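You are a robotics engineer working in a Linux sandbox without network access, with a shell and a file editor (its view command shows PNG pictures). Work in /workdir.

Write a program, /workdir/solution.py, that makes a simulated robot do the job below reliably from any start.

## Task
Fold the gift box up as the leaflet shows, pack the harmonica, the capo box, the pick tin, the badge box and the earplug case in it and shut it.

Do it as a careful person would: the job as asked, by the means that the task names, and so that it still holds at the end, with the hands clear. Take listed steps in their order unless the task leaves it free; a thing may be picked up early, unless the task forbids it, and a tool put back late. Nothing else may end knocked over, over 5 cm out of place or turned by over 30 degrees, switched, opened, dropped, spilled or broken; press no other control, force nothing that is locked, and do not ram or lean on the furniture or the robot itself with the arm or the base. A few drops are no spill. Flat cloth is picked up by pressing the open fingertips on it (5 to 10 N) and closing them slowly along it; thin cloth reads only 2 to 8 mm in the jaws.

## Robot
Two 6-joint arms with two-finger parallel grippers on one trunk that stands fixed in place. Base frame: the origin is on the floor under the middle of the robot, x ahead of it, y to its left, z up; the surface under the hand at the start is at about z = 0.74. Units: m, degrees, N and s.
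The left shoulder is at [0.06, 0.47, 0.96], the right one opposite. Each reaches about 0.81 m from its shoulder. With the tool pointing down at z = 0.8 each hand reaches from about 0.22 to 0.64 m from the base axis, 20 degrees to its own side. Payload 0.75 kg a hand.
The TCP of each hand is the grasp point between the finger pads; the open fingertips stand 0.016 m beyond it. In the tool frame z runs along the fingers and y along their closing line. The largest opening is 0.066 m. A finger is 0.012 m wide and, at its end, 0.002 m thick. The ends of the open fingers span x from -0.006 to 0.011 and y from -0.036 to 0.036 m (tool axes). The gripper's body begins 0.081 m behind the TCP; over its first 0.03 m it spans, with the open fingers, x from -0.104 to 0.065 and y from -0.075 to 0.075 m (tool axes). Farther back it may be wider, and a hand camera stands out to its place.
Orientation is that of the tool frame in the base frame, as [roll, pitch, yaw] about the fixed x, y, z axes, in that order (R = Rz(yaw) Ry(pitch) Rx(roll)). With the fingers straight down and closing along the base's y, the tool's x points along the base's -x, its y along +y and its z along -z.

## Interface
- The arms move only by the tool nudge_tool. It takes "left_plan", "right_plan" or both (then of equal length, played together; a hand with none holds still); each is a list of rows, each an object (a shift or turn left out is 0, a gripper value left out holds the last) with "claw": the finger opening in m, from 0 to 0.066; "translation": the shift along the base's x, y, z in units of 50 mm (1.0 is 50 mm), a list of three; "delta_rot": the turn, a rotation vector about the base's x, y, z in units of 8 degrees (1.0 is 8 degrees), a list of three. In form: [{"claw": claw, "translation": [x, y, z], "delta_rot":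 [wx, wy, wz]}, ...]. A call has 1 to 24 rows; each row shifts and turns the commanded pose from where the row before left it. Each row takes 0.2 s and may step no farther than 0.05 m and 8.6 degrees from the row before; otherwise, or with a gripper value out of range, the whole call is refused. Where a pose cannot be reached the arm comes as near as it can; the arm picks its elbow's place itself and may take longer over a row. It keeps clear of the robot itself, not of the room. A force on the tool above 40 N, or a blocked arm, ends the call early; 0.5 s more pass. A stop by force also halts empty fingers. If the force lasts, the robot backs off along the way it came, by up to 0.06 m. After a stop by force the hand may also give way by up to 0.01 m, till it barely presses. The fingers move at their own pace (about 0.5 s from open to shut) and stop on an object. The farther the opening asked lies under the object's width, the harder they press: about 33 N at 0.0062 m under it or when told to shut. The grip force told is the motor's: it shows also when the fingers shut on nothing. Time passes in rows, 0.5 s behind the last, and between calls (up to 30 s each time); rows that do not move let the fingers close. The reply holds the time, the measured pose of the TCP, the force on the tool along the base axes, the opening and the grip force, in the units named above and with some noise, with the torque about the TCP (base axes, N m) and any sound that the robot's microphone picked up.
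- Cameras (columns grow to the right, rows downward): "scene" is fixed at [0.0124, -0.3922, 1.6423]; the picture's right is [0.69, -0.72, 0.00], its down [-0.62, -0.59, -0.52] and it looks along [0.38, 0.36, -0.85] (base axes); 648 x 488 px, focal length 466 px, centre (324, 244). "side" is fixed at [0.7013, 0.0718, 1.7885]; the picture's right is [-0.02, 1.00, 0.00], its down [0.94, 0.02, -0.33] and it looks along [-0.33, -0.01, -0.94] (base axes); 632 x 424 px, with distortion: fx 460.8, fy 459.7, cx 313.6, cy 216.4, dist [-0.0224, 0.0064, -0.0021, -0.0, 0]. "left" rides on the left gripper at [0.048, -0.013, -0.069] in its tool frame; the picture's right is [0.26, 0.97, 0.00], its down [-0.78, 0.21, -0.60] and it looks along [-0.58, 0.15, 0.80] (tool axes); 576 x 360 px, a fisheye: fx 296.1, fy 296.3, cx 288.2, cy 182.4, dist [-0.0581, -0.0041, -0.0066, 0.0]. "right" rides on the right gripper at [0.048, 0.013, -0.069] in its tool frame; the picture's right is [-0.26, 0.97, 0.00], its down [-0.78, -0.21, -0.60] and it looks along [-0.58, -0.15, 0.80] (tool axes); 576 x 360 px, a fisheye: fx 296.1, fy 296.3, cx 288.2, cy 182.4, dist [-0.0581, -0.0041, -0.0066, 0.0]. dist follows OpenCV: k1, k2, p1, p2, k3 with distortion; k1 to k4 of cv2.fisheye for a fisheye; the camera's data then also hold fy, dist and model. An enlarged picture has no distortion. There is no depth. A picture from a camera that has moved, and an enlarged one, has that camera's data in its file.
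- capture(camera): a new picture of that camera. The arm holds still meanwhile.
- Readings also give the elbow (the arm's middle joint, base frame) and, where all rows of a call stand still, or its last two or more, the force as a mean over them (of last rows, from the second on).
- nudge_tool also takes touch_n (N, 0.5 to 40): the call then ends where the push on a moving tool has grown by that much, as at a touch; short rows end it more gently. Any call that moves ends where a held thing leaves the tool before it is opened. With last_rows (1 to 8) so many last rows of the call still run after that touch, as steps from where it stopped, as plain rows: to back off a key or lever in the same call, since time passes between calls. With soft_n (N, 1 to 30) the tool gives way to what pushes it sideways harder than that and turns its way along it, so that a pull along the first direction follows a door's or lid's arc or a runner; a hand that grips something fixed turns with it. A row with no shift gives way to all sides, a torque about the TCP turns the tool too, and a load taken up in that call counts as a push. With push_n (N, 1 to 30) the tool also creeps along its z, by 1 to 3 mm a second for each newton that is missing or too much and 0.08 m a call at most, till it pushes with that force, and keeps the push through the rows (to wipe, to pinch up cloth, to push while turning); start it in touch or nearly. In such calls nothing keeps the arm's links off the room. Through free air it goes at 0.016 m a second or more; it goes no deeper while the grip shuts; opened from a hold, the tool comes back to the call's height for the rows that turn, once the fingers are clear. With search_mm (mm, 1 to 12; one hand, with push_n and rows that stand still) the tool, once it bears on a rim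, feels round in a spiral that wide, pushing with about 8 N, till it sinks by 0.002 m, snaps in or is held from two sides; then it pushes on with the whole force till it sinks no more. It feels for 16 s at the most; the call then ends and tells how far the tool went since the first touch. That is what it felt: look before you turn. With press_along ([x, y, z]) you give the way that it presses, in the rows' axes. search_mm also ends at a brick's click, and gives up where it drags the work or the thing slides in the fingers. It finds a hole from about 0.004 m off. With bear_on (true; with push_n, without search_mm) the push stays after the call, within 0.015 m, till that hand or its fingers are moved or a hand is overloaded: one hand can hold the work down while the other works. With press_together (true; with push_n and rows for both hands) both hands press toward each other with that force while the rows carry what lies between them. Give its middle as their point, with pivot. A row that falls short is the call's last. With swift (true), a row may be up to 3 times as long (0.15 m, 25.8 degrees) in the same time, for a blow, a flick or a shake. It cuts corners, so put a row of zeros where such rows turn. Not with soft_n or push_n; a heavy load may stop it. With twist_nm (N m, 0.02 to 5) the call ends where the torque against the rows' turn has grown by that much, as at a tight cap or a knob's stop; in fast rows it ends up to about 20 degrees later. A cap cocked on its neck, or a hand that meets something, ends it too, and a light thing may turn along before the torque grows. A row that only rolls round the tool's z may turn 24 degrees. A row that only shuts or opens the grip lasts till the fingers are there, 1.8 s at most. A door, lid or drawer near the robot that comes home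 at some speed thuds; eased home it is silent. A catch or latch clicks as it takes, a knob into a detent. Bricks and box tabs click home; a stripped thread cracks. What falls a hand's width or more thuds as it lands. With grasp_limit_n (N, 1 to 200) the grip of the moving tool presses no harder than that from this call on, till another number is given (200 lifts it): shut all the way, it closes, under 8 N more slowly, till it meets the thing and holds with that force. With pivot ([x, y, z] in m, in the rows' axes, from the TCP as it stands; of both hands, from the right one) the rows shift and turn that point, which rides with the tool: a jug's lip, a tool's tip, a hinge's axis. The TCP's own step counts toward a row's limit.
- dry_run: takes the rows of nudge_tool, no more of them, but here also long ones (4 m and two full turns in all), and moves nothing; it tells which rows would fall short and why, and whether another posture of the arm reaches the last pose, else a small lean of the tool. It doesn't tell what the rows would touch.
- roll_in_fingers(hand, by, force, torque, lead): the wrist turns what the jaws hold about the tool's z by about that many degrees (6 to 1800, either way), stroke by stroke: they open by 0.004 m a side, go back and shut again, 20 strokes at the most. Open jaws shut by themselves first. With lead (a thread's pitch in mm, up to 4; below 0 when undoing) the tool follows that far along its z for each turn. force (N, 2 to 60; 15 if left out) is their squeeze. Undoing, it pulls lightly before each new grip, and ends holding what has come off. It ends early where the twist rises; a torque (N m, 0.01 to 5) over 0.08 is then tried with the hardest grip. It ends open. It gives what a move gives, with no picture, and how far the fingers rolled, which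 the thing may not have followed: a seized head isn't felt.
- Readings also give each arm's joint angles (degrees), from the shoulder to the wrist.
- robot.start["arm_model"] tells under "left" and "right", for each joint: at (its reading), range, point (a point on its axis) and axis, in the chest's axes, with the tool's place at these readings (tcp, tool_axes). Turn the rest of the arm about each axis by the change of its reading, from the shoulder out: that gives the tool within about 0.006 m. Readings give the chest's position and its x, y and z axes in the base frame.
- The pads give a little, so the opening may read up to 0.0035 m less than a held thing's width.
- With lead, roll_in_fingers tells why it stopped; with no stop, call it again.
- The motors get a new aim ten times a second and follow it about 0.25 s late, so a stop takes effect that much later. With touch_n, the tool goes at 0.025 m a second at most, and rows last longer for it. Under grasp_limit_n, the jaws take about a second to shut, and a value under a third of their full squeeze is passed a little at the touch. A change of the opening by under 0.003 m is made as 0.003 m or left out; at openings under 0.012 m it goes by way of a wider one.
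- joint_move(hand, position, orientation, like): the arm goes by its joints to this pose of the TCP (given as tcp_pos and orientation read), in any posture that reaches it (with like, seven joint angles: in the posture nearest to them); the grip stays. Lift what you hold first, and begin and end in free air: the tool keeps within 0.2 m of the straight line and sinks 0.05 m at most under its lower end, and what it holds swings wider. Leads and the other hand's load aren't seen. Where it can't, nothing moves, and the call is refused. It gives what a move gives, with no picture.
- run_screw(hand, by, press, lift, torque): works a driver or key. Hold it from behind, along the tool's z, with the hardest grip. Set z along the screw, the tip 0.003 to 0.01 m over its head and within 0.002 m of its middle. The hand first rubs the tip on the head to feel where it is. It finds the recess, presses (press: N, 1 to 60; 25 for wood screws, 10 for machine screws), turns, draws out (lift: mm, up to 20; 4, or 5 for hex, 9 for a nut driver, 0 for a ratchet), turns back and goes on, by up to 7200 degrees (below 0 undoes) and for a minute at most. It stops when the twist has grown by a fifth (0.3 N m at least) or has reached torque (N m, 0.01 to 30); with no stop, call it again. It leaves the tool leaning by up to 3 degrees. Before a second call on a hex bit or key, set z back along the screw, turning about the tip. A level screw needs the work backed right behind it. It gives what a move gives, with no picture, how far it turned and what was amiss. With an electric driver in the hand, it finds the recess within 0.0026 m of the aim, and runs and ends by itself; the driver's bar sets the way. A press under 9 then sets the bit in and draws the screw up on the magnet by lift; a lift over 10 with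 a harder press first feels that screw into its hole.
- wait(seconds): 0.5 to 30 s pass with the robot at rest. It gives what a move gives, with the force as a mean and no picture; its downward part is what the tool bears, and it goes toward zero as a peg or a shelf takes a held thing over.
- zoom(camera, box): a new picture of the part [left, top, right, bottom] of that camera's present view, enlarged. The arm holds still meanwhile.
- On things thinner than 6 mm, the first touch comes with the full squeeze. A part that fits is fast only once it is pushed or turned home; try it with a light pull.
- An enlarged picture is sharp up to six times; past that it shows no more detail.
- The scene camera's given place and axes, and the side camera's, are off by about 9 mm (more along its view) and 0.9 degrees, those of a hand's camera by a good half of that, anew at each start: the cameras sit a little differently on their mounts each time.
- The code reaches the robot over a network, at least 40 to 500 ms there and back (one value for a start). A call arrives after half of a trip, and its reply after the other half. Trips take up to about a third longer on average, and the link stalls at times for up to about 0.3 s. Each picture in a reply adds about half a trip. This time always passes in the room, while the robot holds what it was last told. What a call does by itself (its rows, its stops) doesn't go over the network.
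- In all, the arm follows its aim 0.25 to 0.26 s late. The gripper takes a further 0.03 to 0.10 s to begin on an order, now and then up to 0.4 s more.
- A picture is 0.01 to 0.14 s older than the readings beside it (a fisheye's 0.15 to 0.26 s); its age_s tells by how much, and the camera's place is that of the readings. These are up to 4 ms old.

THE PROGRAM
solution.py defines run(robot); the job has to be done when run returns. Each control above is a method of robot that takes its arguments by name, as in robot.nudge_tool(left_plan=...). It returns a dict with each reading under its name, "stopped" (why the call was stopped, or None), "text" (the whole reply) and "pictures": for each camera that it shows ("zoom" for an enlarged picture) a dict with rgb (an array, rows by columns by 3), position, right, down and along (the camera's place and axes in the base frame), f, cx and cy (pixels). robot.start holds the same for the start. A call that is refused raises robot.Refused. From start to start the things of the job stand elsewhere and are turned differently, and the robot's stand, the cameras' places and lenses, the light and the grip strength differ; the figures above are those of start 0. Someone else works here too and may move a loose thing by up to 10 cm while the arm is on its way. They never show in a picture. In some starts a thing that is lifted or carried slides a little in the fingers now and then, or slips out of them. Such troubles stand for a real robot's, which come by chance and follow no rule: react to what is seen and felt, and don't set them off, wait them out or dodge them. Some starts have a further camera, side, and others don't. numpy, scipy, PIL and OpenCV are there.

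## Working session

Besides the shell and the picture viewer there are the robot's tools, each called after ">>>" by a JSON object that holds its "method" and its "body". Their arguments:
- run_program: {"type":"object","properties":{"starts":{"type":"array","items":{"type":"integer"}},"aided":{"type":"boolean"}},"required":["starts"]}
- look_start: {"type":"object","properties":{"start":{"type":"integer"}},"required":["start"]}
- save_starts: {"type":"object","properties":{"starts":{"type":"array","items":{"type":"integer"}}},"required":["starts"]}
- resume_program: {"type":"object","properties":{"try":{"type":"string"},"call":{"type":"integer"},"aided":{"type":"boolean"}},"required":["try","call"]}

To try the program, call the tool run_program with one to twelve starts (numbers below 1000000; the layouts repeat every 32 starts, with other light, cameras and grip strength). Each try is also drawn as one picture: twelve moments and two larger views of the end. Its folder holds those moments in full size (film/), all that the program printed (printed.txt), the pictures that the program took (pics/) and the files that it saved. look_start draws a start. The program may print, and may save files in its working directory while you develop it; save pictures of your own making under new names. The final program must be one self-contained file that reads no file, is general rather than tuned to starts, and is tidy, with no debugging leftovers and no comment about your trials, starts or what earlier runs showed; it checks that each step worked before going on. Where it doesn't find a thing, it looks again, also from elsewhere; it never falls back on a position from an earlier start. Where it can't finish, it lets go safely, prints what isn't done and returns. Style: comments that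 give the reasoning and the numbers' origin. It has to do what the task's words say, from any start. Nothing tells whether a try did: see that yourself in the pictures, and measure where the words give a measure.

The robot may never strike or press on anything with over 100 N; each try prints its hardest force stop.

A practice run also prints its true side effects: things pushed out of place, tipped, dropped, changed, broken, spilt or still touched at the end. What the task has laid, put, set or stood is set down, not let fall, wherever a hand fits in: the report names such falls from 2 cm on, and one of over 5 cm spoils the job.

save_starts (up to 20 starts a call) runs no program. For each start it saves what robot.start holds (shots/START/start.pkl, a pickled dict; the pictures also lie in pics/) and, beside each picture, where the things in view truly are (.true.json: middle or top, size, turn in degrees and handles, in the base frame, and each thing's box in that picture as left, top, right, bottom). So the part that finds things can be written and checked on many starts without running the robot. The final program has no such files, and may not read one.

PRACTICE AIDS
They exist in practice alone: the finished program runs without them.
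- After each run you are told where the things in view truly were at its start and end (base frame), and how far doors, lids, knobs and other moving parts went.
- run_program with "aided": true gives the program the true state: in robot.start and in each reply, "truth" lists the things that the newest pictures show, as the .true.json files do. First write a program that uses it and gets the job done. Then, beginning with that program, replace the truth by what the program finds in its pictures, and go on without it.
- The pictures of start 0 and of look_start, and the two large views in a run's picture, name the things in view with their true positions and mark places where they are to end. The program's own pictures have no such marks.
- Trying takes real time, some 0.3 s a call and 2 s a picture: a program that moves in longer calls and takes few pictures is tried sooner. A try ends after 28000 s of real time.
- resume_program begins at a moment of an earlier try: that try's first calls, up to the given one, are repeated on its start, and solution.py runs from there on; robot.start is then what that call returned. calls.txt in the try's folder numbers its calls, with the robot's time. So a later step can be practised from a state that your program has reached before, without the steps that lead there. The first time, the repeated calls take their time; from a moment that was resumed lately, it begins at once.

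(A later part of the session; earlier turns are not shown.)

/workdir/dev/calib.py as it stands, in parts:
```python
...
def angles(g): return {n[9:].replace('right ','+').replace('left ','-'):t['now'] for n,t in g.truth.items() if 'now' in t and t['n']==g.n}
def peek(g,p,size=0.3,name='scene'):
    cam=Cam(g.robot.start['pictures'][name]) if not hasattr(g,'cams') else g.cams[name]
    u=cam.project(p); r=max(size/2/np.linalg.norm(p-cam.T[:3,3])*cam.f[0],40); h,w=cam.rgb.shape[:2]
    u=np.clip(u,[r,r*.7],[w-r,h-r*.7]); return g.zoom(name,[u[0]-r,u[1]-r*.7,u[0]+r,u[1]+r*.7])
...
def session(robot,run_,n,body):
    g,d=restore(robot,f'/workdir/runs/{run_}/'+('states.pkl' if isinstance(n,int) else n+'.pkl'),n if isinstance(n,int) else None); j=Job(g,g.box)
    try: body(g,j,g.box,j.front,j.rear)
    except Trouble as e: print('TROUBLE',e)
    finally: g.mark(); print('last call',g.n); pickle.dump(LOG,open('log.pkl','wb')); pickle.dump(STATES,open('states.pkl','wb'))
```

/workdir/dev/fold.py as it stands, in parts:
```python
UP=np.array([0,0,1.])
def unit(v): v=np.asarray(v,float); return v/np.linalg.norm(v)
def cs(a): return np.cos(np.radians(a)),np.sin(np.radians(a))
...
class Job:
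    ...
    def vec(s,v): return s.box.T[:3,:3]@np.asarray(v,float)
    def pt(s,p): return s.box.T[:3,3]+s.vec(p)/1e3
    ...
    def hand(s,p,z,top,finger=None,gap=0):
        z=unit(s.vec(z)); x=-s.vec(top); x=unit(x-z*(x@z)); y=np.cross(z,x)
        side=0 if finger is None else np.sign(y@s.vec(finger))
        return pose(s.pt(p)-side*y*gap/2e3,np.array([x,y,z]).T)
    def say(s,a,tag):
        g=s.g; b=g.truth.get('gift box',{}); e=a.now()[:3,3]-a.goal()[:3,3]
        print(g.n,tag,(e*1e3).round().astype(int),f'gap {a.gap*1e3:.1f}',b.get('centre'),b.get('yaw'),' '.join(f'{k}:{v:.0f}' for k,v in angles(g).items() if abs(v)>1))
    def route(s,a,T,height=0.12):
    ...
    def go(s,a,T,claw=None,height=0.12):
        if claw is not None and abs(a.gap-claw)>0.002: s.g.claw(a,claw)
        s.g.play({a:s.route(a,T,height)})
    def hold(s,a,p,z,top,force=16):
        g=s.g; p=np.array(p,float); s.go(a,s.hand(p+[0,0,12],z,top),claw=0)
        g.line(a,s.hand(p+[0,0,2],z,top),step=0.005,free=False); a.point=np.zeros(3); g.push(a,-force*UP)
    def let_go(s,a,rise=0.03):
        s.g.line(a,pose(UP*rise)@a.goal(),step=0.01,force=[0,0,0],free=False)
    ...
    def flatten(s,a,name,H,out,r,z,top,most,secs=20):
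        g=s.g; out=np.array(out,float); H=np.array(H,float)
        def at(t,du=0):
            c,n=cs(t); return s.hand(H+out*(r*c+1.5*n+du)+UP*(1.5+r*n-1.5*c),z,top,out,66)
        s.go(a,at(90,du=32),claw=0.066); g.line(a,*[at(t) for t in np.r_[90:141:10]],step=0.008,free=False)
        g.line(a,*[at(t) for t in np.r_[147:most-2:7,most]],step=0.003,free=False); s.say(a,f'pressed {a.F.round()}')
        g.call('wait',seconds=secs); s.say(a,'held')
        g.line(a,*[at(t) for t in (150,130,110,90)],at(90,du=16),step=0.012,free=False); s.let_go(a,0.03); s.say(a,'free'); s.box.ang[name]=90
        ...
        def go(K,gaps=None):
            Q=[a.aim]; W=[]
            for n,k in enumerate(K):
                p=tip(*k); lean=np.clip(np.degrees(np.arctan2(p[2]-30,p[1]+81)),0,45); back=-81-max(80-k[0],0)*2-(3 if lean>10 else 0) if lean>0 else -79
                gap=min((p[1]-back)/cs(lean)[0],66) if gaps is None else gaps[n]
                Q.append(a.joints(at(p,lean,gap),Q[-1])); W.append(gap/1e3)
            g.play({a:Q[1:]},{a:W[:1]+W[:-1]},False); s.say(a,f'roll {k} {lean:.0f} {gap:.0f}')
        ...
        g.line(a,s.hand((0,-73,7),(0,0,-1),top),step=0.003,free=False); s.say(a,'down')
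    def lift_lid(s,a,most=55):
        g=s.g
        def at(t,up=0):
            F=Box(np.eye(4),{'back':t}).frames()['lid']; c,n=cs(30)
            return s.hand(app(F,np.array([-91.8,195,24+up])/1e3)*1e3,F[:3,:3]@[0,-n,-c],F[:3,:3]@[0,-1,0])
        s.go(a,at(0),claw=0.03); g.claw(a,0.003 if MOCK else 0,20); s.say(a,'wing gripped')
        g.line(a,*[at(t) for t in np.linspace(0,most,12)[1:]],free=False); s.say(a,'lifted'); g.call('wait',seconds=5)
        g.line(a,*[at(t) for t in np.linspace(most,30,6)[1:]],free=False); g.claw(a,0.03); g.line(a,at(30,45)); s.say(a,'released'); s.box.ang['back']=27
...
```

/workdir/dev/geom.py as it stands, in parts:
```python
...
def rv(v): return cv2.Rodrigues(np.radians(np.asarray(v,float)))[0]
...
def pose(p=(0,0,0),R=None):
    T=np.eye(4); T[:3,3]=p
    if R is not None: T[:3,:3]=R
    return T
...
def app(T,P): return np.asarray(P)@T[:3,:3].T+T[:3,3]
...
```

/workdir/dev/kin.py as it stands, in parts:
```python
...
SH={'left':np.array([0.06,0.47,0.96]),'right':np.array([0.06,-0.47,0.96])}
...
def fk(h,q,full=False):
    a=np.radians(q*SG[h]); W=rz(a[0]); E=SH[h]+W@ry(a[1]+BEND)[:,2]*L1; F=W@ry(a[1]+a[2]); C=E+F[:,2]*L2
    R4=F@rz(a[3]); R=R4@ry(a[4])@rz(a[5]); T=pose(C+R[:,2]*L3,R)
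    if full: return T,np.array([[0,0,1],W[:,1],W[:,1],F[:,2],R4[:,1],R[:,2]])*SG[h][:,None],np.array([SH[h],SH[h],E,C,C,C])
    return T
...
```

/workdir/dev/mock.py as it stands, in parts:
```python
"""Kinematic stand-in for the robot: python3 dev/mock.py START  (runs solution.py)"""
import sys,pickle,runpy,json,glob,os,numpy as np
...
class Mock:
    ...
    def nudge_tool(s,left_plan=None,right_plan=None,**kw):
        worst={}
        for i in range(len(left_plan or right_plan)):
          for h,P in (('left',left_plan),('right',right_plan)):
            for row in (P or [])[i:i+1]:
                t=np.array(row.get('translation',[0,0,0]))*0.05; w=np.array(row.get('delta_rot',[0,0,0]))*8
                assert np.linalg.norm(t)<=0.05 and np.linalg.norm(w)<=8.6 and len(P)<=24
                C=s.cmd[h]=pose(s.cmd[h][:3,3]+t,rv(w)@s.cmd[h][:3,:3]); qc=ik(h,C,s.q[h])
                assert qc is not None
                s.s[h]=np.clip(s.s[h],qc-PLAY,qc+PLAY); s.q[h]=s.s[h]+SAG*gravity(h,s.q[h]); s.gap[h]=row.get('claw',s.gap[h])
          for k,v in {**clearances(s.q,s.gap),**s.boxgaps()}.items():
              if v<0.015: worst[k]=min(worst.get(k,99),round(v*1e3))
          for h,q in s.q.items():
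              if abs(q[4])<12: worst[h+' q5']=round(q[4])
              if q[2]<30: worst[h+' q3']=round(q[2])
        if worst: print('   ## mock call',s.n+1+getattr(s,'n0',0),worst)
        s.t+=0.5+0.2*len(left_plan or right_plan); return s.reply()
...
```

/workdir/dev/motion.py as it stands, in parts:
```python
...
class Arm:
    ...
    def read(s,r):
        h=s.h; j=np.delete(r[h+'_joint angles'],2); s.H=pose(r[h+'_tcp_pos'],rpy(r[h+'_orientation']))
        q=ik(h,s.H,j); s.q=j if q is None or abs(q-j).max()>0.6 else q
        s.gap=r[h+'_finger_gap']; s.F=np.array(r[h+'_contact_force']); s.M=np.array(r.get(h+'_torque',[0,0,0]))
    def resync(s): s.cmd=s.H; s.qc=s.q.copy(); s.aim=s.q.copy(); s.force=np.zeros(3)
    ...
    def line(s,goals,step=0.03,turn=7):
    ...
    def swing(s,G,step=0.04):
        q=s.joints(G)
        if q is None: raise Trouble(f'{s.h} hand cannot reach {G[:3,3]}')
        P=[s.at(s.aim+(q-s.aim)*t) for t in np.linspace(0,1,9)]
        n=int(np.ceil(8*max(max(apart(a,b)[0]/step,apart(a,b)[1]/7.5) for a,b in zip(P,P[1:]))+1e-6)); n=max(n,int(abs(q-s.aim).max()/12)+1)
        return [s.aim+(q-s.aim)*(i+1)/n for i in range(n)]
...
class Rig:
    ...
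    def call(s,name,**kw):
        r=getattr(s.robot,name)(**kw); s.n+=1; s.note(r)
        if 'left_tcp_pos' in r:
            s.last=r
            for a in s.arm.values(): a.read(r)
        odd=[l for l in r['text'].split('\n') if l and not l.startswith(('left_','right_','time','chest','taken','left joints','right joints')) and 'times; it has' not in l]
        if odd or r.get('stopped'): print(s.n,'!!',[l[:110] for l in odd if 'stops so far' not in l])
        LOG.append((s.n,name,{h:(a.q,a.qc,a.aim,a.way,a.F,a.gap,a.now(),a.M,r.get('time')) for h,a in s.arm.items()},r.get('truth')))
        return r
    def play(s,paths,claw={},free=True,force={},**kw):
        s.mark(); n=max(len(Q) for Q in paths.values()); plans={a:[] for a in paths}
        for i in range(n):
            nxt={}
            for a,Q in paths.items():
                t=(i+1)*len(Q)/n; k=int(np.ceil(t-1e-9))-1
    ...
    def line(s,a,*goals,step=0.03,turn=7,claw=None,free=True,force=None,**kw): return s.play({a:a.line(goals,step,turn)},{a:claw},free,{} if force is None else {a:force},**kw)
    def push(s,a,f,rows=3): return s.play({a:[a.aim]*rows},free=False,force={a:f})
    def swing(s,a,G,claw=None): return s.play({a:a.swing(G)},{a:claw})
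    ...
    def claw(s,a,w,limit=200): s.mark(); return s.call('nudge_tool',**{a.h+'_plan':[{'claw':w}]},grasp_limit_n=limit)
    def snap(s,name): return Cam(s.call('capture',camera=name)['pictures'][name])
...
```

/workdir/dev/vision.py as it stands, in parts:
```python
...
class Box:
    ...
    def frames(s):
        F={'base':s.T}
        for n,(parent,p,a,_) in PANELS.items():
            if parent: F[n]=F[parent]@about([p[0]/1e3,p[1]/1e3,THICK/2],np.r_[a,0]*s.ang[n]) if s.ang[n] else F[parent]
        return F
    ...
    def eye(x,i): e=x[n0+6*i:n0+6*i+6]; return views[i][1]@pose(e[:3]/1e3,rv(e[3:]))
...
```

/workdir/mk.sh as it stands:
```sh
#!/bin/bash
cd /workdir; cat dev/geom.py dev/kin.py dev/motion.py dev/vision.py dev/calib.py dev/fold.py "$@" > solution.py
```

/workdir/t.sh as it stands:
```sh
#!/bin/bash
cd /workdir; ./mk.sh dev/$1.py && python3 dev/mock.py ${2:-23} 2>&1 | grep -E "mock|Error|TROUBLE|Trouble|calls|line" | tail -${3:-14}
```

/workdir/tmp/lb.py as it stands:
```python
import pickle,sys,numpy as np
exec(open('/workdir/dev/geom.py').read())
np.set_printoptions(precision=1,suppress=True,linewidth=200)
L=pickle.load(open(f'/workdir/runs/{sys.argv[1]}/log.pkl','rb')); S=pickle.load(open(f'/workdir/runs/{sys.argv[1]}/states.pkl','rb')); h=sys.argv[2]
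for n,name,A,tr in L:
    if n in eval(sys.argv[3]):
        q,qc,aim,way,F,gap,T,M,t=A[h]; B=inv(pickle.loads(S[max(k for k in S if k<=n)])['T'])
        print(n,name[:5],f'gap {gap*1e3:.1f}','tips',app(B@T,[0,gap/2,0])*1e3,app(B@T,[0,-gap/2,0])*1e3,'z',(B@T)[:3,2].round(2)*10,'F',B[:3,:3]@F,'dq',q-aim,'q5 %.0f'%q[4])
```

View /workdir/tmp/m.png

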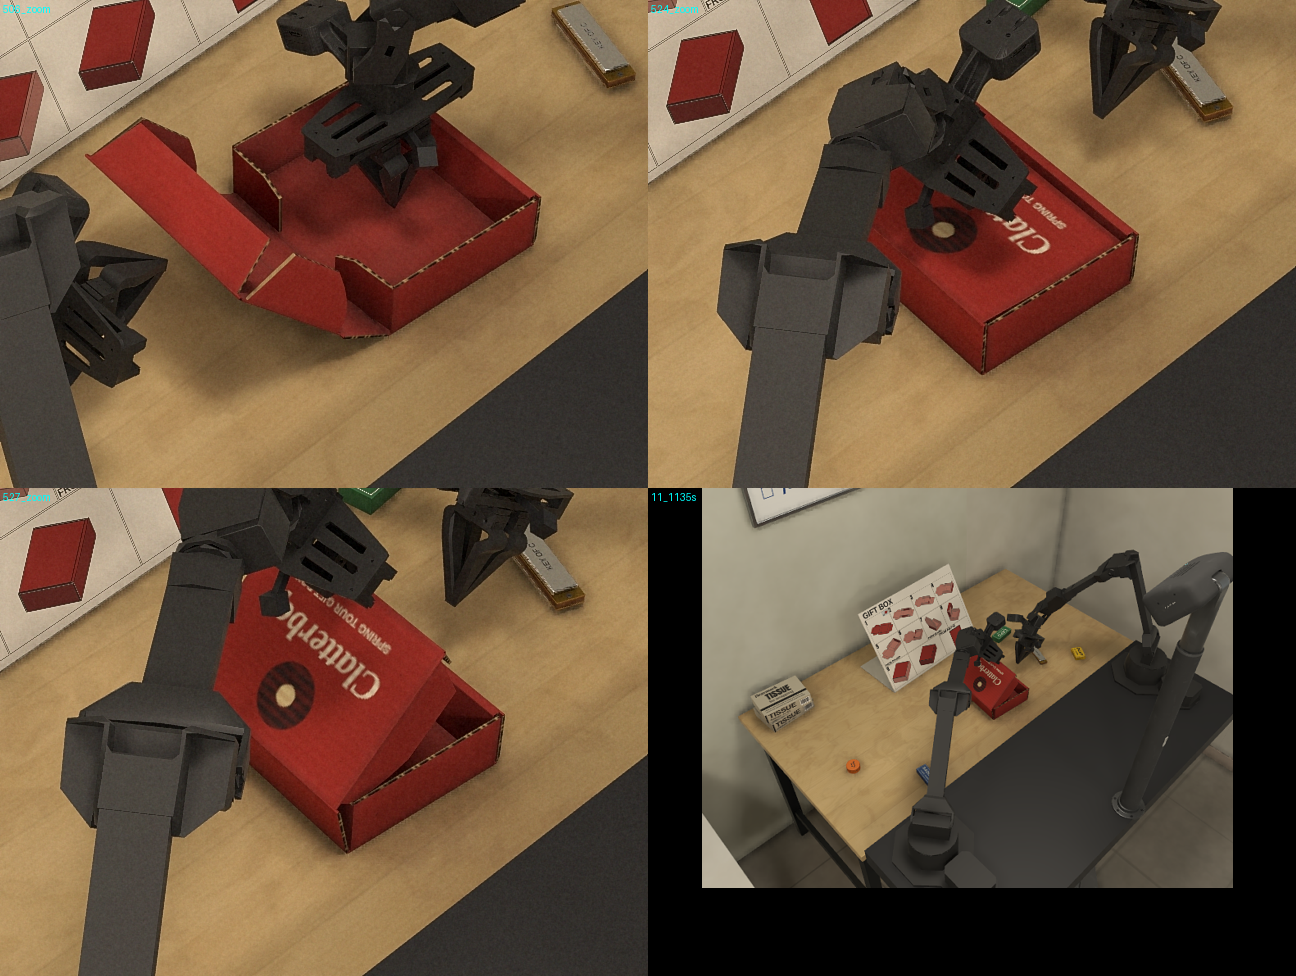

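```bash
cd /workdir && python3 - <<'E'
s=open('dev/fold.py').read()
a=s.index("    def lift_lid(s")
s=s[:a]+'''    def lift_lid(s,a,most=62):
        g=s.g
        def at(t,up=0):
            F=Box(np.eye(4),{'back':t}).frames()['lid']; c,n=cs(36)
            return s.hand(app(F,np.array([-91.8,192,24+up])/1e3)*1e3,F[:3,:3]@[0,-n,-c],F[:3,:3]@[0,-1,0])
        s.go(a,at(0),claw=0.03); g.claw(a,0.003 if MOCK else 0,20); s.say(a,'wing gripped')
        g.line(a,*[at(t) for t in np.linspace(0,most,12)[1:]],free=False); s.say(a,'lifted'); g.call('wait',seconds=8)
        g.line(a,*[at(t) for t in np.linspace(most,30,6)[1:]],free=False); g.claw(a,0.03); g.line(a,at(30,45)); s.say(a,'released'); s.box.ang['back']=25
    def on_lid(s,back,lid,d=115,off=0):
        A=back+lid; lean=np.interp(A,[25,55,90,180],[50,62,62,38]); c,n=cs(lean); F=Box(np.eye(4),{'back':back,'lid':lid}).frames()['lid']
        return s.hand(app(F,np.array([0,129.6+d,-5*abs(cs(A+lean-90)[0])-off])/1e3)*1e3,(0,-n,-c),(0,-c,n))
    def raise_back(s,a):
        g=s.g; t=s.box.ang['back']; first=s.on_lid(t,0,125,28)
        s.go(a,pose(s.vec([0,0.05,0]))@first,claw=0,height=0.2); g.line(a,first,step=0.02); s.say(a,'under')
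        for k in ((38,5,125,10),(50,10,105,0),(65,8,65,0),(80,5,30,0),(90,5,12,-3)): g.line(a,s.on_lid(*k),step=0.015,free=False); s.say(a,f'up {k}')
        g.call('wait',seconds=10); s.say(a,'held')
        g.line(a,*[s.on_lid(*k) for k in ((80,5,30,0),(65,5,55,0),(50,5,80,5),(45,5,80,25))],step=0.02,free=False); s.say(a,'free'); s.box.ang['back']=50
    def on_flap(s,lid,flap,r,off=0):
        F=Box(np.eye(4),{'back':90,'lid':lid,'flap':flap}).frames()['flap']; c,n=cs(55)
        return s.hand(app(F,np.array([0,272.7+r,-3-off])/1e3)*1e3,(0,n,-c),(0,c,n))
'''
open('dev/fold.py','w').write(s)
open('dev/calib.py','a').write('''def sync(g):
    t=g.truth['gift box']; g.box.T=pose([t['centre'][0]+0.0025,t['centre'][1]-0.0033,g.box.T[2,3]],rv([0,0,t['yaw']]))
''')
E
cat > dev/e20.py <<'E'
def body(g,j,box,F,B):
    j.flatten(B,'flap',(0,272.7,0),(0,1,0),38,(0.1,0,-1),(1,0,0),147)
    j.let_go(F,0.02); j.hold(F,(0,-25,0),(0,0,-1),(1,0,0),18); MOCK or sync(g)
    j.lift_lid(B); MOCK or sync(g); j.raise_back(B); MOCK or sync(g)
    j.let_go(F,0.02); j.hold(F,(0,-73,54),(0,0.7,-1),(1,0,0),12)
    for K in ([(k,5) for k in range(45,91,8)],[(90,k) for k in range(10,47,6)]): g.line(B,*[j.on_lid(*k,100) for k in K],free=False); j.say(B,f'{K[-1]}')
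    j.let_go(F,0.006); g.line(F,j.hand((0,-120,70),(0,0.7,-1),(1,0,0))); MOCK or sync(g); g.swing(F,j.on_flap(62,88,30,25))
    g.line(B,j.on_lid(90,54,100),j.on_lid(90,62,100),free=False); j.say(B,'62'); g.snap('right')
    g.line(F,j.on_flap(62,88,30),j.on_flap(62,106,30),step=0.006,free=False); j.say(F,'pushed')
    K=[(66,106,29),(70,105,27),(74,105,24),(77,104,20)]
    for k in K: g.play({B:B.line([j.on_lid(90,k[0],100)],0.005),F:F.line([j.on_flap(*k)],0.005)},free=False); j.say(F,f'{k}')
    g.line(F,j.on_flap(77,104,20,50),step=0.012); j.say(F,'away')
    for k in (82,87,90): g.line(B,j.on_lid(90,k,100),step=0.006,free=False); j.say(B,f'{k} {B.F.round()}')
    B.point=np.zeros(3); g.push(B,-12*UP); j.say(B,'12'); j.let_go(B,0.015); j.say(B,'off');  j.let_go(B,0.02); j.say(B,'off'); peek(g,j.pt((0,0,60)),0.5)
def run(robot): session(robot,'049_start23',407,body)
E
./t.sh e20 23 40
```

```text
   ## mock call 431 {'lfish-flap': 4}
   ## mock call 432 {'lfish-flap': 4, 'lmotor-flap': 4, 'lfish-lid': 14, 'lwrist-flap': 10}
   ## mock call 433 {'lfish-lid': 8, 'lmotor-flap': 4, 'lwrist-flap': 4}
   ## mock call 435 {'lfish-lid': 4, 'lmotor-flap': 4, 'lwrist-flap': 5, 'lfish-flap': 4, 'lbar-flap': 10}
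   ## mock call 440 {'lfish-lid': 4, 'lfish-flap': 4}
   ## mock call 441 {'lfish-lid': 15, 'lfish-flap': 4, 'lmotor-flap': 15}
calls 52 time 108.50000000000007
```

>>> {"method": "resume_program", "body": {"try": "049_start23", "call": 407, "aided": true}}

```text
start 23: the program ran to its end; ended at 1112 s after 37 calls; force stops 1, the hardest at 40 N; side effects: gift box lid is still touched; picture: runs/051_start23/film.png
truly, at the start (base frame, m): gift box middle [0.388, -0.06, 0.741], turned -4.0 degrees; harmonica middle [0.428, -0.369, 0.75], turned -20.0 degrees; gift box inside top [0.388, -0.059, 0.743], turned -4.0 degrees; capo box middle [0.598, -0.346, 0.75], turned 98.0 degrees; pick tin middle [0.325, -0.477, 0.749], turned 149.0 degrees; badge box middle [0.291, 0.298, 0.749], turned 172.0 degrees; earplug case middle [0.473, 0.441, 0.75], turned -24.0 degrees; gift box inner wall middle [0.375, -0.222, 0.741], turned to -0.0 degrees (shut 90.0, open 0.0); gift box wall top middle [0.378, -0.193, 0.741], turned to -0.0 degrees (shut 90.0, open 0.0); gift box front wall middle [0.38, -0.163, 0.741], turned to -0.0 degrees (shut 90.0, open 0.0); gift box right front ear middle [0.503, -0.172, 0.741], turned to -0.0 degrees (shut 90.0, open 0.0); gift box left front ear middle [0.257, -0.153, 0.741], turned to -0.0 degrees (shut 90.0, open 0.0); gift box left back ear middle [0.273, 0.051, 0.741], turned to 0.0 degrees (shut 90.0, open 0.0); gift box left lid wing middle [0.291, 0.152, 0.741], turned to 0.0 degrees (shut 90.0, open 0.0); gift box left side middle [0.265, -0.051, 0.741], turned to 0.0 degrees (shut 90.0, open 0.0); gift box back wall middle [0.395, 0.043, 0.741], turned to -0.0 degrees (shut 90.0, open 0.0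)
truly, at the end (base frame, m): gift box middle [0.393, -0.296, 0.741], turned -3.0 degrees; harmonica middle [0.426, -0.389, 0.75], turned -3.0 degrees; gift box inside top [0.393, -0.294, 0.743], turned -3.0 degrees; capo box middle [0.598, -0.346, 0.75], turned 98.0 degrees; pick tin middle [0.325, -0.477, 0.749], turned 149.0 degrees; badge box middle [0.291, 0.298, 0.749], turned 172.0 degrees; earplug case middle [0.473, 0.441, 0.75], turned -24.0 degrees; gift box lid middle [0.399, -0.165, 0.852], turned to 18.8 degrees (shut 90.0, open 0.0); gift box lid flap middle [0.399, -0.163, 0.927], turned to 88.9 degrees (shut 90.0, open 0.0); gift box wall top middle [0.389, -0.369, 0.795], turned to 87.7 degrees (shut 90.0, open 0.0); gift box right lid wing middle [0.488, -0.187, 0.861], turned to 95.7 degrees (shut 90.0, open 0.0); gift box left lid wing middle [0.306, -0.178, 0.861], turned to 90.0 degrees (shut 90.0, open 0.0); gift box front wall middle [0.389, -0.373, 0.768], turned to 89.5 degrees (shut 90.0, open 0.0); gift box inner wall middle [0.389, -0.365, 0.769], turned to 91.5 degrees (shut 90.0, open 0.0); gift box right front ear middle [0.457, -0.372, 0.768], turned to 89.6 degrees (shut 90.0, open 0.0); gift box back wall middle [0.397, -0.203, 0.763], turned to 52.8 degrees (shut 90.0, open 0.0)
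truly, parts that move: gift box inner wall turns from 90 (shut) to 0 (open) degrees: -0 at the start, -0 to 91.5 on the way, 91.5 at the end; gift box wall top turns from 90 (shut) to 0 (open) degrees: -0 at the start, -0 to 87.9 on the way, 87.7 at the end; gift box front wall turns from 90 (shut) to 0 (open) degrees: -0 at the start, -0 to 90.5 on the way, 89.5 at the end; gift box right front ear turns from 90 (shut) to 0 (open) degrees: -0 at the start, -0 to 90 on the way, 89.6 at the end; gift box left front ear turns from 90 (shut) to 0 (open) degrees: -0 at the start, -0 to -0 on the way, -0 at the end; gift box left back ear turns from 90 (shut) to 0 (open) degrees: 0 at the start, 0 to 89 on the way, 86.8 at the end; gift box left lid wing turns from 90 (shut) to 0 (open) degrees: 0 at the start, 0 to 158.8 on the way, 90 at the end; gift box left side turns from 90 (shut) to 0 (open) degrees: 0 at the start, 0 to 89.5 on the way, 89.1 at the end
:91 wall top:88 front wall:90 +front ear:90 -lid wing:92 -side:89 +back ear:89 +side:89
421 lifted [-3  0  1] gap 2.0 [0.404, -0.073, 0.741] -2.0 inner wall:91 wall top:88 front wall:90 +front ear:90 -back ear:87 -lid wing:90 -side:89 lid:6 +side:89
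422 !! ['stopped (left hand): the force on the tool passed its limit at 40 N (the readings are from after the stop); th']
423 !! []
424 !! []
425 !! []
425 released [-3  0  4] gap 29.8 [0.404, -0.075, 0.741] -2.0 inner wall:91 wall top:88 front wall:90 +front ear:90 -lid wing:90 -side:89 back wall:20 +back ear:89 +side:89
426 !! []
427 !! []
428 !! []
428 under [-1  1  1] gap 0.0 [0.404, -0.078, 0.741] -2.0 inner wall:91 wall top:88 front wall:90 +front ear:90 -side:89 lid flap:89 +back ear:89 +side:89
429 !! []
429 up (38, 5, 125, 10) [ 1 -2  4] gap 0.0 [0.405, -0.08, 0.742] -2.0 inner wall:92 wall top:88 front wall:90 +front ear:90 -side:89 lid flap:89 lid:3 +back ear:89 +side:89
430 !! []
430 up (50, 10, 105, 0) [1 0 1] gap 0.0 [0.404, -0.088, 0.742] -2.0 inner wall:92 wall top:88 front wall:90 +front ear:90 back wall:50 lid flap:89 lid:5 +back ear:89 +side:89
431 !! []
431 up (65, 8, 65, 0) [-1  0  4] gap 0.0 [0.404, -0.088, 0.742] -2.0 inner wall:92 wall top:88 front wall:90 +front ear:90 -lid wing:90 back wall:61 lid flap:89 lid:7 +side:89
432 !! []
432 up (80, 5, 30, 0) [0 1 5] gap 0.0 [0.404, -0.088, 0.742] -2.0 inner wall:92 wall top:88 front wall:90 +front ear:90 back wall:72 lid:7 +lid wing:96 +back ear:89 +side:89
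433 !! []
433 up (90, 5, 12, -3) [1 1 5] gap 0.0 [0.404, -0.088, 0.742] -2.0 inner wall:92 wall top:88 front wall:90 +front ear:90 -back ear:89 back wall:82 lid:5 +back ear:89 +side:89
434 !! []
434 held [ 1 -2  6] gap 0.0 [0.403, -0.152, 0.742] -1.0 -back ear:86 -lid wing:90 -side:89 back wall:47 lid flap:89 lid:2 +lid wing:96 +back ear:89 +side:89
435 !! []
435 free [-3 -1  1] gap 0.0 [0.403, -0.152, 0.741] -1.0 inner wall:92 -back ear:84 -side:89 back wall:32 lid flap:89 +lid wing:96 +back ear:89 +side:89
436 !! []
437 !! []
438 !! []
439 !! []
440 !! []
440 (85, 5) [0 1 7] gap 0.0 [0.403, -0.153, 0.743] -1.0 inner wall:92 wall top:88 front wall:90 +front ear:90 -lid wing:90 lid flap:89 lid:7 +lid wing:96 +side:89
441 !! []
441 (90, 46) [ 1  0 10] gap 0.0 [0.403, -0.153, 0.745] -1.0 inner wall:92 wall top:88 front wall:90 +front ear:90 -lid wing:90 back wall:90 lid flap:89 lid:41 +lid wing:96
442 !! []
443 !! []
444 !! []
TROUBLE left hand cannot reach [ 0.4  -0.3   0.85]
last call 444
```

```bash
cd /workdir && cat runs/051_start23/printed.txt | sed -e 's/[-+]front ear:[0-9]* //g; s/inner wall:[0-9]* //; s/wall top:[0-9]* //; s/front wall:[0-9]* //; s/[-+]side:[0-9]*//g' | cut -c1-170 | head -22
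```

```text
410 pressed [-15.  15.   5.] [3 0 1] gap 66.0 [0.409, -0.069, 0.741] -1.0 -back ear:83 -lid wing:95 lid flap:146 +lid wing:96 +back ear:89 
411 held [ 5 -2  1] gap 66.0 [0.409, -0.069, 0.741] -1.0 -back ear:83 -lid wing:95 lid flap:149 +lid wing:96 +back ear:89 
413 free [ 1  0 -2] gap 66.0 [0.409, -0.069, 0.741] -1.0 -back ear:83  lid flap:89 +back ear:89 
420 wing gripped [-1  2 -2] gap 2.0 [0.404, -0.073, 0.741] -2.0 -lid wing:92  +back ear:89 
421 lifted [-3  0  1] gap 2.0 [0.404, -0.073, 0.741] -2.0 -back ear:87 -lid wing:90  lid:6 
422 !! ['stopped (left hand): the force on the tool passed its limit at 40 N (the readings are from after the stop); th']
423 !! []
424 !! []
425 !! []
425 released [-3  0  4] gap 29.8 [0.404, -0.075, 0.741] -2.0 -lid wing:90  back wall:20 +back ear:89 
426 !! []
427 !! []
428 !! []
428 under [-1  1  1] gap 0.0 [0.404, -0.078, 0.741] -2.0  lid flap:89 +back ear:89 
429 !! []
429 up (38, 5, 125, 10) [ 1 -2  4] gap 0.0 [0.405, -0.08, 0.742] -2.0  lid flap:89 lid:3 +back ear:89 
430 !! []
430 up (50, 10, 105, 0) [1 0 1] gap 0.0 [0.404, -0.088, 0.742] -2.0 back wall:50 lid flap:89 lid:5 +back ear:89 
431 !! []
431 up (65, 8, 65, 0) [-1  0  4] gap 0.0 [0.404, -0.088, 0.742] -2.0 -lid wing:90 back wall:61 lid flap:89 lid:7 
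432 !! []
432 up (80, 5, 30, 0) [0 1 5] gap 0.0 [0.404, -0.088, 0.742] -2.0 back wall:72 lid:7 +lid wing:96 +back ear:89 
```

```bash
cd /workdir && python3 tmp/lb.py 051_start23 right "range(414,443)" | cut -c1-200; python3 tmp/lb.py 051_start23 left "range(419,426)" | cut -c1-200; grep -n "422" runs/051_start23/calls.txt
```

```text
414 nudge gap 0.0 tips [-3.6 41.9 16.2] [-3.6 41.9 16.2] z [-0.1  3.2 -9.5] F [12.8 13.3 -8.4] dq [0.  0.3 0.4 0.1 0.2 0.2] q5 46
415 nudge gap 0.0 tips [ -0.4 -23.3  11.9] [ -0.4 -23.3  11.9] z [  0.  -0. -10.] F [3.2 4.3 5.8] dq [ 0.2  0.2 -0.3 -0.1  0.2  0. ] q5 59
416 nudge gap 0.0 tips [ -0.8 -23.9   3.7] [ -0.8 -23.9   3.7] z [  0.  -0. -10.] F [-2.8 -1.9 10.1] dq [ 0.2 -0.1 -0.1 -0.   0.2 -0.1] q5 58
417 nudge gap 0.0 tips [  5.3 -19.1   3.5] [  5.3 -19.1   3.5] z [  0.1   0.  -10. ] F [ 3.4  4.8 22.2] dq [ 0.2 -0.3  0.3 -0.1 -0.4 -0. ] q5 57
418 nudge gap 0.0 tips [  5.3 -19.1   3.5] [  5.3 -19.1   3.5] z [  0.1   0.  -10. ] F [ 3.6  5.  21. ] dq [ 0.2 -0.3  0.3 -0.1 -0.4 -0. ] q5 57
419 nudge gap 0.0 tips [  5.3 -19.2   3.6] [  5.3 -19.2   3.6] z [  0.1   0.1 -10. ] F [ 2.5  4.7 20.7] dq [ 0.1 -0.4  0.5 -0.  -0.5 -0.1] q5 57
420 nudge gap 0.0 tips [  5.5 -19.3   3.5] [  5.5 -19.3   3.5] z [  0.1   0.1 -10. ] F [ 2.8  3.6 20.6] dq [ 0.1 -0.4  0.4 -0.  -0.5 -0.1] q5 57
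421 nudge gap 0.0 tips [  5.5 -19.4   3.5] [  5.5 -19.4   3.5] z [  0.1   0.1 -10. ] F [ 1.8  3.8 21. ] dq [ 0.1 -0.4  0.5 -0.  -0.5 -0.1] q5 57
422 wait gap 0.0 tips [  5.6 -19.4   3.8] [  5.6 -19.4   3.8] z [  0.1   0.1 -10. ] F [0.2 0.8 2.1] dq [ 0.1 -0.4  0.4 -0.  -0.5 -0.1] q5 57
423 nudge gap 0.0 tips [  5.4 -19.1   3.8] [  5.4 -19.1   3.8] z [  0.1   0.1 -10. ] F [1.7 1.1 0.9] dq [ 0.1 -0.5  0.5  0.1 -0.5 -0.2] q5 57
424 nudge gap 0.0 tips [  5.3 -19.1   3.8] [  5.3 -19.1   3.8] z [  0.1   0.1 -10. ] F [ 0.2  0.4 -0.3] dq [ 0.1 -0.5  0.5  0.1 -0.6 -0.2] q5 57
425 nudge gap 0.0 tips [  5.2 -17.1   3.8] [  5.2 -17.1   3.8] z [  0.1   0.1 -10. ] F [0.8 0.8 0.9] dq [ 0.1 -0.5  0.5  0.1 -0.6 -0.2] q5 57
426 nudge gap 0.0 tips [  5.2 -17.2   3.7] [  5.2 -17.2   3.7] z [  0.1   0.1 -10. ] F [0.6 1.4 0. ] dq [ 0.1 -0.5  0.6  0.1 -0.6 -0.2] q5 57
427 nudge gap 0.0 tips [  5.2 -17.2   3.7] [  5.2 -17.2   3.7] z [  0.1   0.1 -10. ] F [ 0.4  0.9 -0.4] dq [ 0.1 -0.5  0.6  0.1 -0.6 -0.2] q5 57
428 nudge gap 0.0 tips [  5.3 -17.2   3.7] [  5.3 -17.2   3.7] z [  0.1   0.1 -10. ] F [1.3 0.9 0.7] dq [ 0.1 -0.5  0.5  0.1 -0.6 -0.2] q5 57
429 nudge gap 0.0 tips [  5.3 -17.3   3.7] [  5.3 -17.3   3.7] z [  0.1   0.1 -10. ] F [1.1 0.8 1.2] dq [ 0.1 -0.5  0.6  0.1 -0.6 -0.2] q5 57
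430 nudge gap 0.0 tips [  5.4 -17.3   3.8] [  5.4 -17.3   3.8] z [  0.1   0.1 -10. ] F [0.8 0.3 1.6] dq [ 0.1 -0.5  0.5  0.1 -0.6 -0.2] q5 57
431 nudge gap 0.0 tips [  5.4 -17.3   3.8] [  5.4 -17.3   3.8] z [  0.1   0.1 -10. ] F [-0.   0.3  1. ] dq [ 0.1 -0.5  0.5  0.1 -0.6 -0.2] q5 57
432 nudge gap 0.0 tips [  5.4 -17.3   3.9] [  5.4 -17.3   3.9] z [  0.1   0.1 -10. ] F [0.8 0.4 1.6] dq [ 0.1 -0.5  0.5  0.1 -0.5 -0.2] q5 57
433 nudge gap 0.0 tips [  5.4 -17.4   3.9] [  5.4 -17.4   3.9] z [  0.1   0.1 -10. ] F [ 0.1 -0.2  1.3] dq [ 0.1 -0.5  0.6  0.1 -0.6 -0.2] q5 57
434 wait gap 0.0 tips [  5.5 -17.5   3.9] [  5.5 -17.5   3.9] z [  0.1   0.1 -10. ] F [ 0.1  0.7 -0.5] dq [ 0.1 -0.4  0.5 -0.  -0.5 -0.1] q5 57
435 nudge gap 0.0 tips [ 4.9 59.4  3.9] [ 4.9 59.4  3.9] z [  0.1   0.1 -10. ] F [ 0.2 -0.2  0.1] dq [ 0.1 -0.4  0.5 -0.  -0.5 -0.1] q5 57
436 nudge gap 0.0 tips [13.3 68.1 43.6] [13.3 68.1 43.6] z [  0.3   0.3 -10. ] F [-1.9 -3.  -7.9] dq [ 0.1 -1.5 -1.7 -0.   0.9 -0. ] q5 61
437 nudge gap 0.0 tips [  9.6 -60.7  92.7] [  9.6 -60.7  92.7] z [ 0.4  6.1 -7.9] F [3.7 0.7 5.8] dq [ 0.6 -2.6 -1.3  1.1  0.8  1.2] q5 42
438 nudge gap 0.0 tips [ -0.8 -72.   60. ] [ -0.8 -72.   60. ] z [ 0.   5.8 -8.2] F [2.8 1.1 4.7] dq [ 0.  -0.6  0.2  0.2  0.3  0.1] q5 41
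439 nudge gap 0.0 tips [ -1.7 -72.7  56.3] [ -1.7 -72.7  56.3] z [ 0.   5.8 -8.2] F [11.5  3.9 11.3] dq [-0.  -0.3  0.7  1.1 -0.3 -0.9] q5 40
440 nudge gap 0.0 tips [ -1.6 -73.8  56.4] [ -1.6 -73.8  56.4] z [ 0.1  5.8 -8.2] F [ 2.8  0.9 10.4] dq [-0.  -0.4  0.7  0.6 -0.4 -0.2] q5 40
441 nudge gap 0.0 tips [ -1.6 -74.2  56.4] [ -1.6 -74.2  56.4] z [ 0.1  5.7 -8.2] F [ 2.9 -0.1 10.4] dq [-0.  -0.4  0.7  0.5 -0.4 -0.1] q5 40
442 nudge gap 0.0 tips [  5.9 -68.3  82.6] [  5.9 -68.3  82.6] z [ 0.3  6.  -8. ] F [-2.2 -0.5 -9.4] dq [-0.1 -2.6 -0.   1.2  0.6  2. ] q5 42
419 nudge gap 30.0 tips [-77.6 194.6  21.9] [-107.6  194.4   22. ] z [ 0.  -5.8 -8.1] F [-7.5  6.6  7.7] dq [ 0.  -0.   0.5  0.3 -0.5  0.1] q5 27
420 nudge gap 2.0 tips [-91.5 194.1  21.9] [-93.5 194.1  22. ] z [ 0.  -5.8 -8.1] F [-8.4  8.7  9.6] dq [ 0.   0.   0.3  0.  -0.4  0.3] q5 27
421 nudge gap 2.0 tips [-93.3 110.6 115.3] [-95.3 110.6 115.3] z [-0.1  4.4 -9. ] F [-18.7  33.1  -1.9] dq [ 0.2  0.1 -0.4  0.2  0.6 -0.3] q5 111
422 wait gap 2.0 tips [-93.4 110.5 115.4] [-95.4 110.5 115.5] z [-0.   4.4 -9. ] F [ 0.7 -1.5 -0.2] dq [ 0.2  0.4 -0.9  0.1  1.  -0.2] q5 112
423 nudge gap 1.8 tips [-91.7 163.6  83. ] [-93.5 163.6  83. ] z [-0.  -1.  -9.9] F [ 12.  -15.   -4.1] dq [ 0.1 -0.2 -0.7  0.1  1.1 -0.1] q5 53
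424 nudge gap 29.8 tips [-77.9 163.8  82.5] [-107.7  163.8   82.7] z [-0.1 -1.1 -9.9] F [-4.3  5.3 -1.7] dq [-0.  -0.3 -0.3  0.5  0.6 -0.3] q5 53
425 nudge gap 29.8 tips [-79.8 144.5 121.3] [-109.6  144.3  121.4] z [-0.  -1.1 -9.9] F [-2.1  3.1 -9.6] dq [ 0.2 -0.6  0.3  0.3  0.2  0.5] q5 61
422:422 1064.9 s wait
```

```bash
cd /workdir && python3 - <<'E'
s=open('dev/motion.py').read()
s=s.replace("""        if odd or r.get('stopped'): print(s.n,'!!',[l[:110] for l in odd if 'stops so far' not in l])
""","""        odd=[l[:110] for l in odd if 'stops so far' not in l]
        if odd: print(s.n,'!!',odd)
        s.clicks=s.__dict__.get('clicks',0)+sum(l.count('click') for l in odd if l.startswith('heard'))
""")
s=s.replace("""r.get('truth')))
        return r
""","""r.get('truth')))
        if r.get('stopped'):
            held={a:(a.aim,a.force) for a in s.arm.values() if a.force.any() and f'({a.h} hand)' not in r['stopped'] and a.h+'_plan' not in kw}
            for a in s.arm.values(): a.resync()
            if held: s.play({a:[q]*3 for a,(q,f) in held.items()},free=False,force={a:f for a,(q,f) in held.items()})
        return r
""")
open('dev/motion.py','w').write(s)
s=open('dev/mock.py').read()
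s=s.replace("if q[2]<30: worst[h+' q3']=round(q[2])","r=np.linalg.norm(fk(h,q,True)[2][4]-SH[h])\n              if r>0.56: worst[h+' r']=max(worst.get(h+' r',0),round(r*1e3))")
open('dev/mock.py','w').write(s)
s=open('dev/fold.py').read()
s=s.replace("def lift_lid(s,a,most=62)","def lift_lid(s,a,most=54)").replace("c,n=cs(36)","c,n=cs(38)").replace("s.box.ang['back']=25","s.box.ang['back']=20")
s=s.replace("""' '.join(f'{k}:{v:.0f}' for k,v in angles(g).items() if abs(v)>1))""","""' '.join(f'{k}:{v:.0f}' for k,v in angles(g).items() if abs(v-SAID.get(k,0))>1.5 and not SAID.update({k:v})))""").replace("UP=np.array([0,0,1.])","UP=np.array([0,0,1.]); SAID={}")
open('dev/fold.py','w').write(s)
E
python3 - <<'E'
s=open('/workdir/dev/e20.py').read()
s=s.replace("    j.flatten(B,'flap',(0,272.7,0),(0,1,0),38,(0.1,0,-1),(1,0,0),147)\n    j.let_go(F,0.02); j.hold(F,(0,-25,0),(0,0,-1),(1,0,0),18); MOCK or sync(g)\n","    MOCK or sync(g)\n").replace("'049_start23',407","'051_start23',417")
open('/workdir/dev/e20.py','w').write(s)
E
./t.sh e20 23 40
```

```text
   ## mock call 431 {'lfish-flap': 5}
   ## mock call 432 {'lfish-flap': 4}
   ## mock call 435 {'lfish-flap': 4}
   ## mock call 440 {'lfish-flap': 4, 'lfish-lid': 4}
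   ## mock call 441 {'lfish-lid': 15, 'lfish-flap': 4, 'lmotor-flap': 15}
   ## mock call 455 {'left r': 561}
   ## mock call 456 {'left r': 561}
   ## mock call 457 {'left r': 562}
   ## mock call 458 {'left r': 563}
calls 42 time 72.20000000000002
```

>>> {"method": "resume_program", "body": {"try": "051_start23", "call": 417, "aided": true}}

```text
start 23: the program ran to its end; ended at 1134 s after 42 calls; force stops 0; side effects: gift box lid is still touched; picture: runs/052_start23/film.png
truly, at the start (base frame, m): gift box middle [0.388, -0.06, 0.741], turned -4.0 degrees; harmonica middle [0.428, -0.369, 0.75], turned -20.0 degrees; gift box inside top [0.388, -0.059, 0.743], turned -4.0 degrees; capo box middle [0.598, -0.346, 0.75], turned 98.0 degrees; pick tin middle [0.325, -0.477, 0.749], turned 149.0 degrees; badge box middle [0.291, 0.298, 0.749], turned 172.0 degrees; earplug case middle [0.473, 0.441, 0.75], turned -24.0 degrees; gift box inner wall middle [0.375, -0.222, 0.741], turned to -0.0 degrees (shut 90.0, open 0.0); gift box wall top middle [0.378, -0.193, 0.741], turned to -0.0 degrees (shut 90.0, open 0.0); gift box front wall middle [0.38, -0.163, 0.741], turned to -0.0 degrees (shut 90.0, open 0.0); gift box right front ear middle [0.503, -0.172, 0.741], turned to -0.0 degrees (shut 90.0, open 0.0); gift box left front ear middle [0.257, -0.153, 0.741], turned to -0.0 degrees (shut 90.0, open 0.0); gift box left back ear middle [0.273, 0.051, 0.741], turned to 0.0 degrees (shut 90.0, open 0.0); gift box left lid wing middle [0.291, 0.152, 0.741], turned to 0.0 degrees (shut 90.0, open 0.0); gift box left side middle [0.265, -0.051, 0.741], turned to 0.0 degrees (shut 90.0, open 0.0); gift box back wall middle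 [0.395, 0.043, 0.741], turned to -0.0 degrees (shut 90.0, open 0.0)
truly, at the end (base frame, m): gift box middle [0.4, -0.138, 0.742], turned -3.0 degrees; harmonica middle [0.424, -0.359, 0.75], turned -20.0 degrees; capo box middle [0.598, -0.346, 0.75], turned 98.0 degrees; pick tin middle [0.325, -0.477, 0.749], turned 149.0 degrees; badge box middle [0.291, 0.298, 0.749], turned 172.0 degrees; earplug case middle [0.473, 0.441, 0.75], turned -24.0 degrees; gift box lid middle [0.401, -0.123, 0.829], turned to 62.2 degrees (shut 90.0, open 0.0); gift box wall top middle [0.397, -0.211, 0.795], turned to 87.7 degrees (shut 90.0, open 0.0); gift box lid flap middle [0.397, -0.196, 0.845], turned to 87.1 degrees (shut 90.0, open 0.0); gift box front wall middle [0.396, -0.215, 0.768], turned to 89.5 degrees (shut 90.0, open 0.0); gift box inner wall middle [0.397, -0.207, 0.769], turned to 91.5 degrees (shut 90.0, open 0.0); gift box right front ear middle [0.464, -0.215, 0.768], turned to 89.6 degrees (shut 90.0, open 0.0); gift box right lid wing middle [0.49, -0.14, 0.813], turned to 95.7 degrees (shut 90.0, open 0.0); gift box back wall middle [0.404, -0.061, 0.768], turned to 88.7 degrees (shut 90.0, open 0.0); gift box left lid wing middle [0.309, -0.131, 0.813], turned to 90.1 degrees (shut 90.0, open 0.0); gift box right back ear middle [0.471, -0.068, 0.768], turned to 89.7 degrees (shut 90.0, open 0.0)
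truly, parts that move: gift box inner wall turns from 90 (shut) to 0 (open) degrees: -0 at the start, -0 to 91.5 on the way, 91.5 at the end; gift box wall top turns from 90 (shut) to 0 (open) degrees: -0 at the start, -0 to 87.8 on the way, 87.7 at the end; gift box front wall turns from 90 (shut) to 0 (open) degrees: -0 at the start, -0 to 90.5 on the way, 89.5 at the end; gift box right front ear turns from 90 (shut) to 0 (open) degrees: -0 at the start, -0 to 90 on the way, 89.6 at the end; gift box left front ear turns from 90 (shut) to 0 (open) degrees: -0 at the start, -0 to -0 on the way, -0 at the end; gift box left back ear turns from 90 (shut) to 0 (open) degrees: 0 at the start, 0 to 90.1 on the way, 90.1 at the end; gift box left lid wing turns from 90 (shut) to 0 (open) degrees: 0 at the start, 0 to 95.2 on the way, 90.1 at the end; gift box left side turns from 90 (shut) to 0 (open) degrees: 0 at the start, 0 to 89.4 on the way, 89.1 at the end
420 wing gripped [1 0 0] gap 2.0 [0.404, -0.074, 0.741] -2.0 inner wall:91 wall top:88 front wall:90 +front ear:90 -lid wing:91 -side:89 +back ear:89 +side:89
421 lifted [-1  2 -1] gap 2.0 [0.404, -0.074, 0.741] -2.0 -back ear:87 lid:4
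425 released [-1  1 -2] gap 30.0 [0.404, -0.074, 0.741] -2.0 back wall:21
428 under [-1  0  0] gap 0.0 [0.404, -0.074, 0.741] -2.0 lid flap:89 lid:-0
429 up (38, 5, 125, 10) [ 0 -2 -2] gap 0.0 [0.404, -0.074, 0.741] -2.0 lid:4
430 up (50, 10, 105, 0) [ 1  1 -1] gap 0.0 [0.404, -0.074, 0.741] -2.0 lid:7 +lid wing:96
431 up (65, 8, 65, 0) [1 1 0] gap 0.0 [0.404, -0.074, 0.741] -2.0 
432 up (80, 5, 30, 0) [2 1 1] gap 0.0 [0.404, -0.074, 0.741] -2.0 -back ear:89 back wall:80
433 up (90, 5, 12, -3) [5 3 1] gap 0.0 [0.404, -0.074, 0.741] -2.0 back wall:90
434 held [8 3 0] gap 0.0 [0.404, -0.074, 0.741] -2.0 
435 free [ 0 -1  2] gap 0.0 [0.404, -0.074, 0.741] -2.0 lid:0
440 (85, 5) [2 2 2] gap 0.0 [0.403, -0.075, 0.742] -2.0 lid:4
441 (90, 46) [4 1 3] gap 0.0 [0.403, -0.076, 0.743] -2.0 lid:43
445 62 [ 3 -1  8] gap 0.0 [0.399, -0.128, 0.741] -3.0 lid:46
447 pushed [ 1 -1 -1] gap 0.0 [0.399, -0.128, 0.741] -3.0 lid flap:130
448 (66, 106, 29) [2 0 0] gap 0.0 [0.399, -0.128, 0.741] -3.0 lid flap:132 lid:52
449 (70, 105, 27) [ 1 -2 -3] gap 0.0 [0.399, -0.128, 0.741] -3.0 lid:57
450 (74, 105, 24) [ 1 -3 -3] gap 0.0 [0.399, -0.128, 0.741] -3.0 lid:60
451 (77, 104, 20) [ 0 -2 -3] gap 0.0 [0.399, -0.128, 0.741] -3.0 lid flap:135 lid:64
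452 away [1 1 1] gap 0.0 [0.399, -0.129, 0.741] -3.0 lid flap:89 lid:66
453 82 [-19.  24.   5.] [ 2 -3  9] gap 0.0 [0.4, -0.129, 0.741] -3.0 lid:71
454 87 [-19.  26.   9.] [ 4 -5 17] gap 0.0 [0.401, -0.133, 0.741] -3.0 
455 90 [-19.  25.  10.] [ 5 -7 22] gap 0.0 [0.402, -0.135, 0.741] -3.0 
456 12 [ 5 -7 22] gap 0.0 [0.402, -0.135, 0.741] -3.0 
457 off [ 2 -3  7] gap 0.0 [0.402, -0.135, 0.741] -3.0 lid flap:87
458 off [ 1 -1 -2] gap 0.0 [0.4, -0.138, 0.741] -3.0 back wall:89 lid:62
last call 459
```

```bash
cd /workdir && cat > dev/e20.py <<'E'
def body(g,j,box,F,B):
    MOCK or sync(g); g.line(F,j.hand((0,-73,56),(0,1,-1),(1,0,0)),free=False,turn=3)
    g.line(B,j.on_lid(90,54,100),j.on_lid(90,62,100),free=False); j.say(B,'62')
    j.let_go(F,0.002); g.line(F,j.hand((0,-120,70),(0,1,-1),(1,0,0))); j.say(B,'let go'); g.swing(F,j.on_flap(62,88,30,25)); j.say(B,'let go'); MOCK or sync(g)
    g.line(B,j.on_lid(90,62,100),free=False); j.say(B,'62'); g.snap('right')
    g.line(F,j.on_flap(62,88,30),j.on_flap(62,106,30),step=0.006,free=False); j.say(F,'pushed')
    K=[(66,106,29),(70,105,27),(74,105,24),(77,104,20)]
    for k in K: g.play({B:B.line([j.on_lid(90,k[0],100)],0.005),F:F.line([j.on_flap(*k)],0.005)},free=False); j.say(F,f'{k}')
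    g.line(F,j.on_flap(77,104,20,50),step=0.012); j.say(F,'away')
    for k in (82,87,90): g.line(B,j.on_lid(90,k,100),step=0.006,free=False); j.say(B,f'{k} {B.F.round()}')
    B.point=np.zeros(3); g.push(B,-12*UP); j.say(B,'12'); j.let_go(B,0.015); j.say(B,'off');  j.let_go(B,0.02); j.say(B,'off'); peek(g,j.pt((0,0,60)),0.5)
def run(robot): session(robot,'052_start23',441,body)
E
./t.sh e20 23 40
```

```text
   ## mock call 457 {'left r': 562}
   ## mock call 458 {'left r': 562}
   ## mock call 459 {'left r': 562}
   ## mock call 460 {'left r': 564}
calls 20 time 20.0
```

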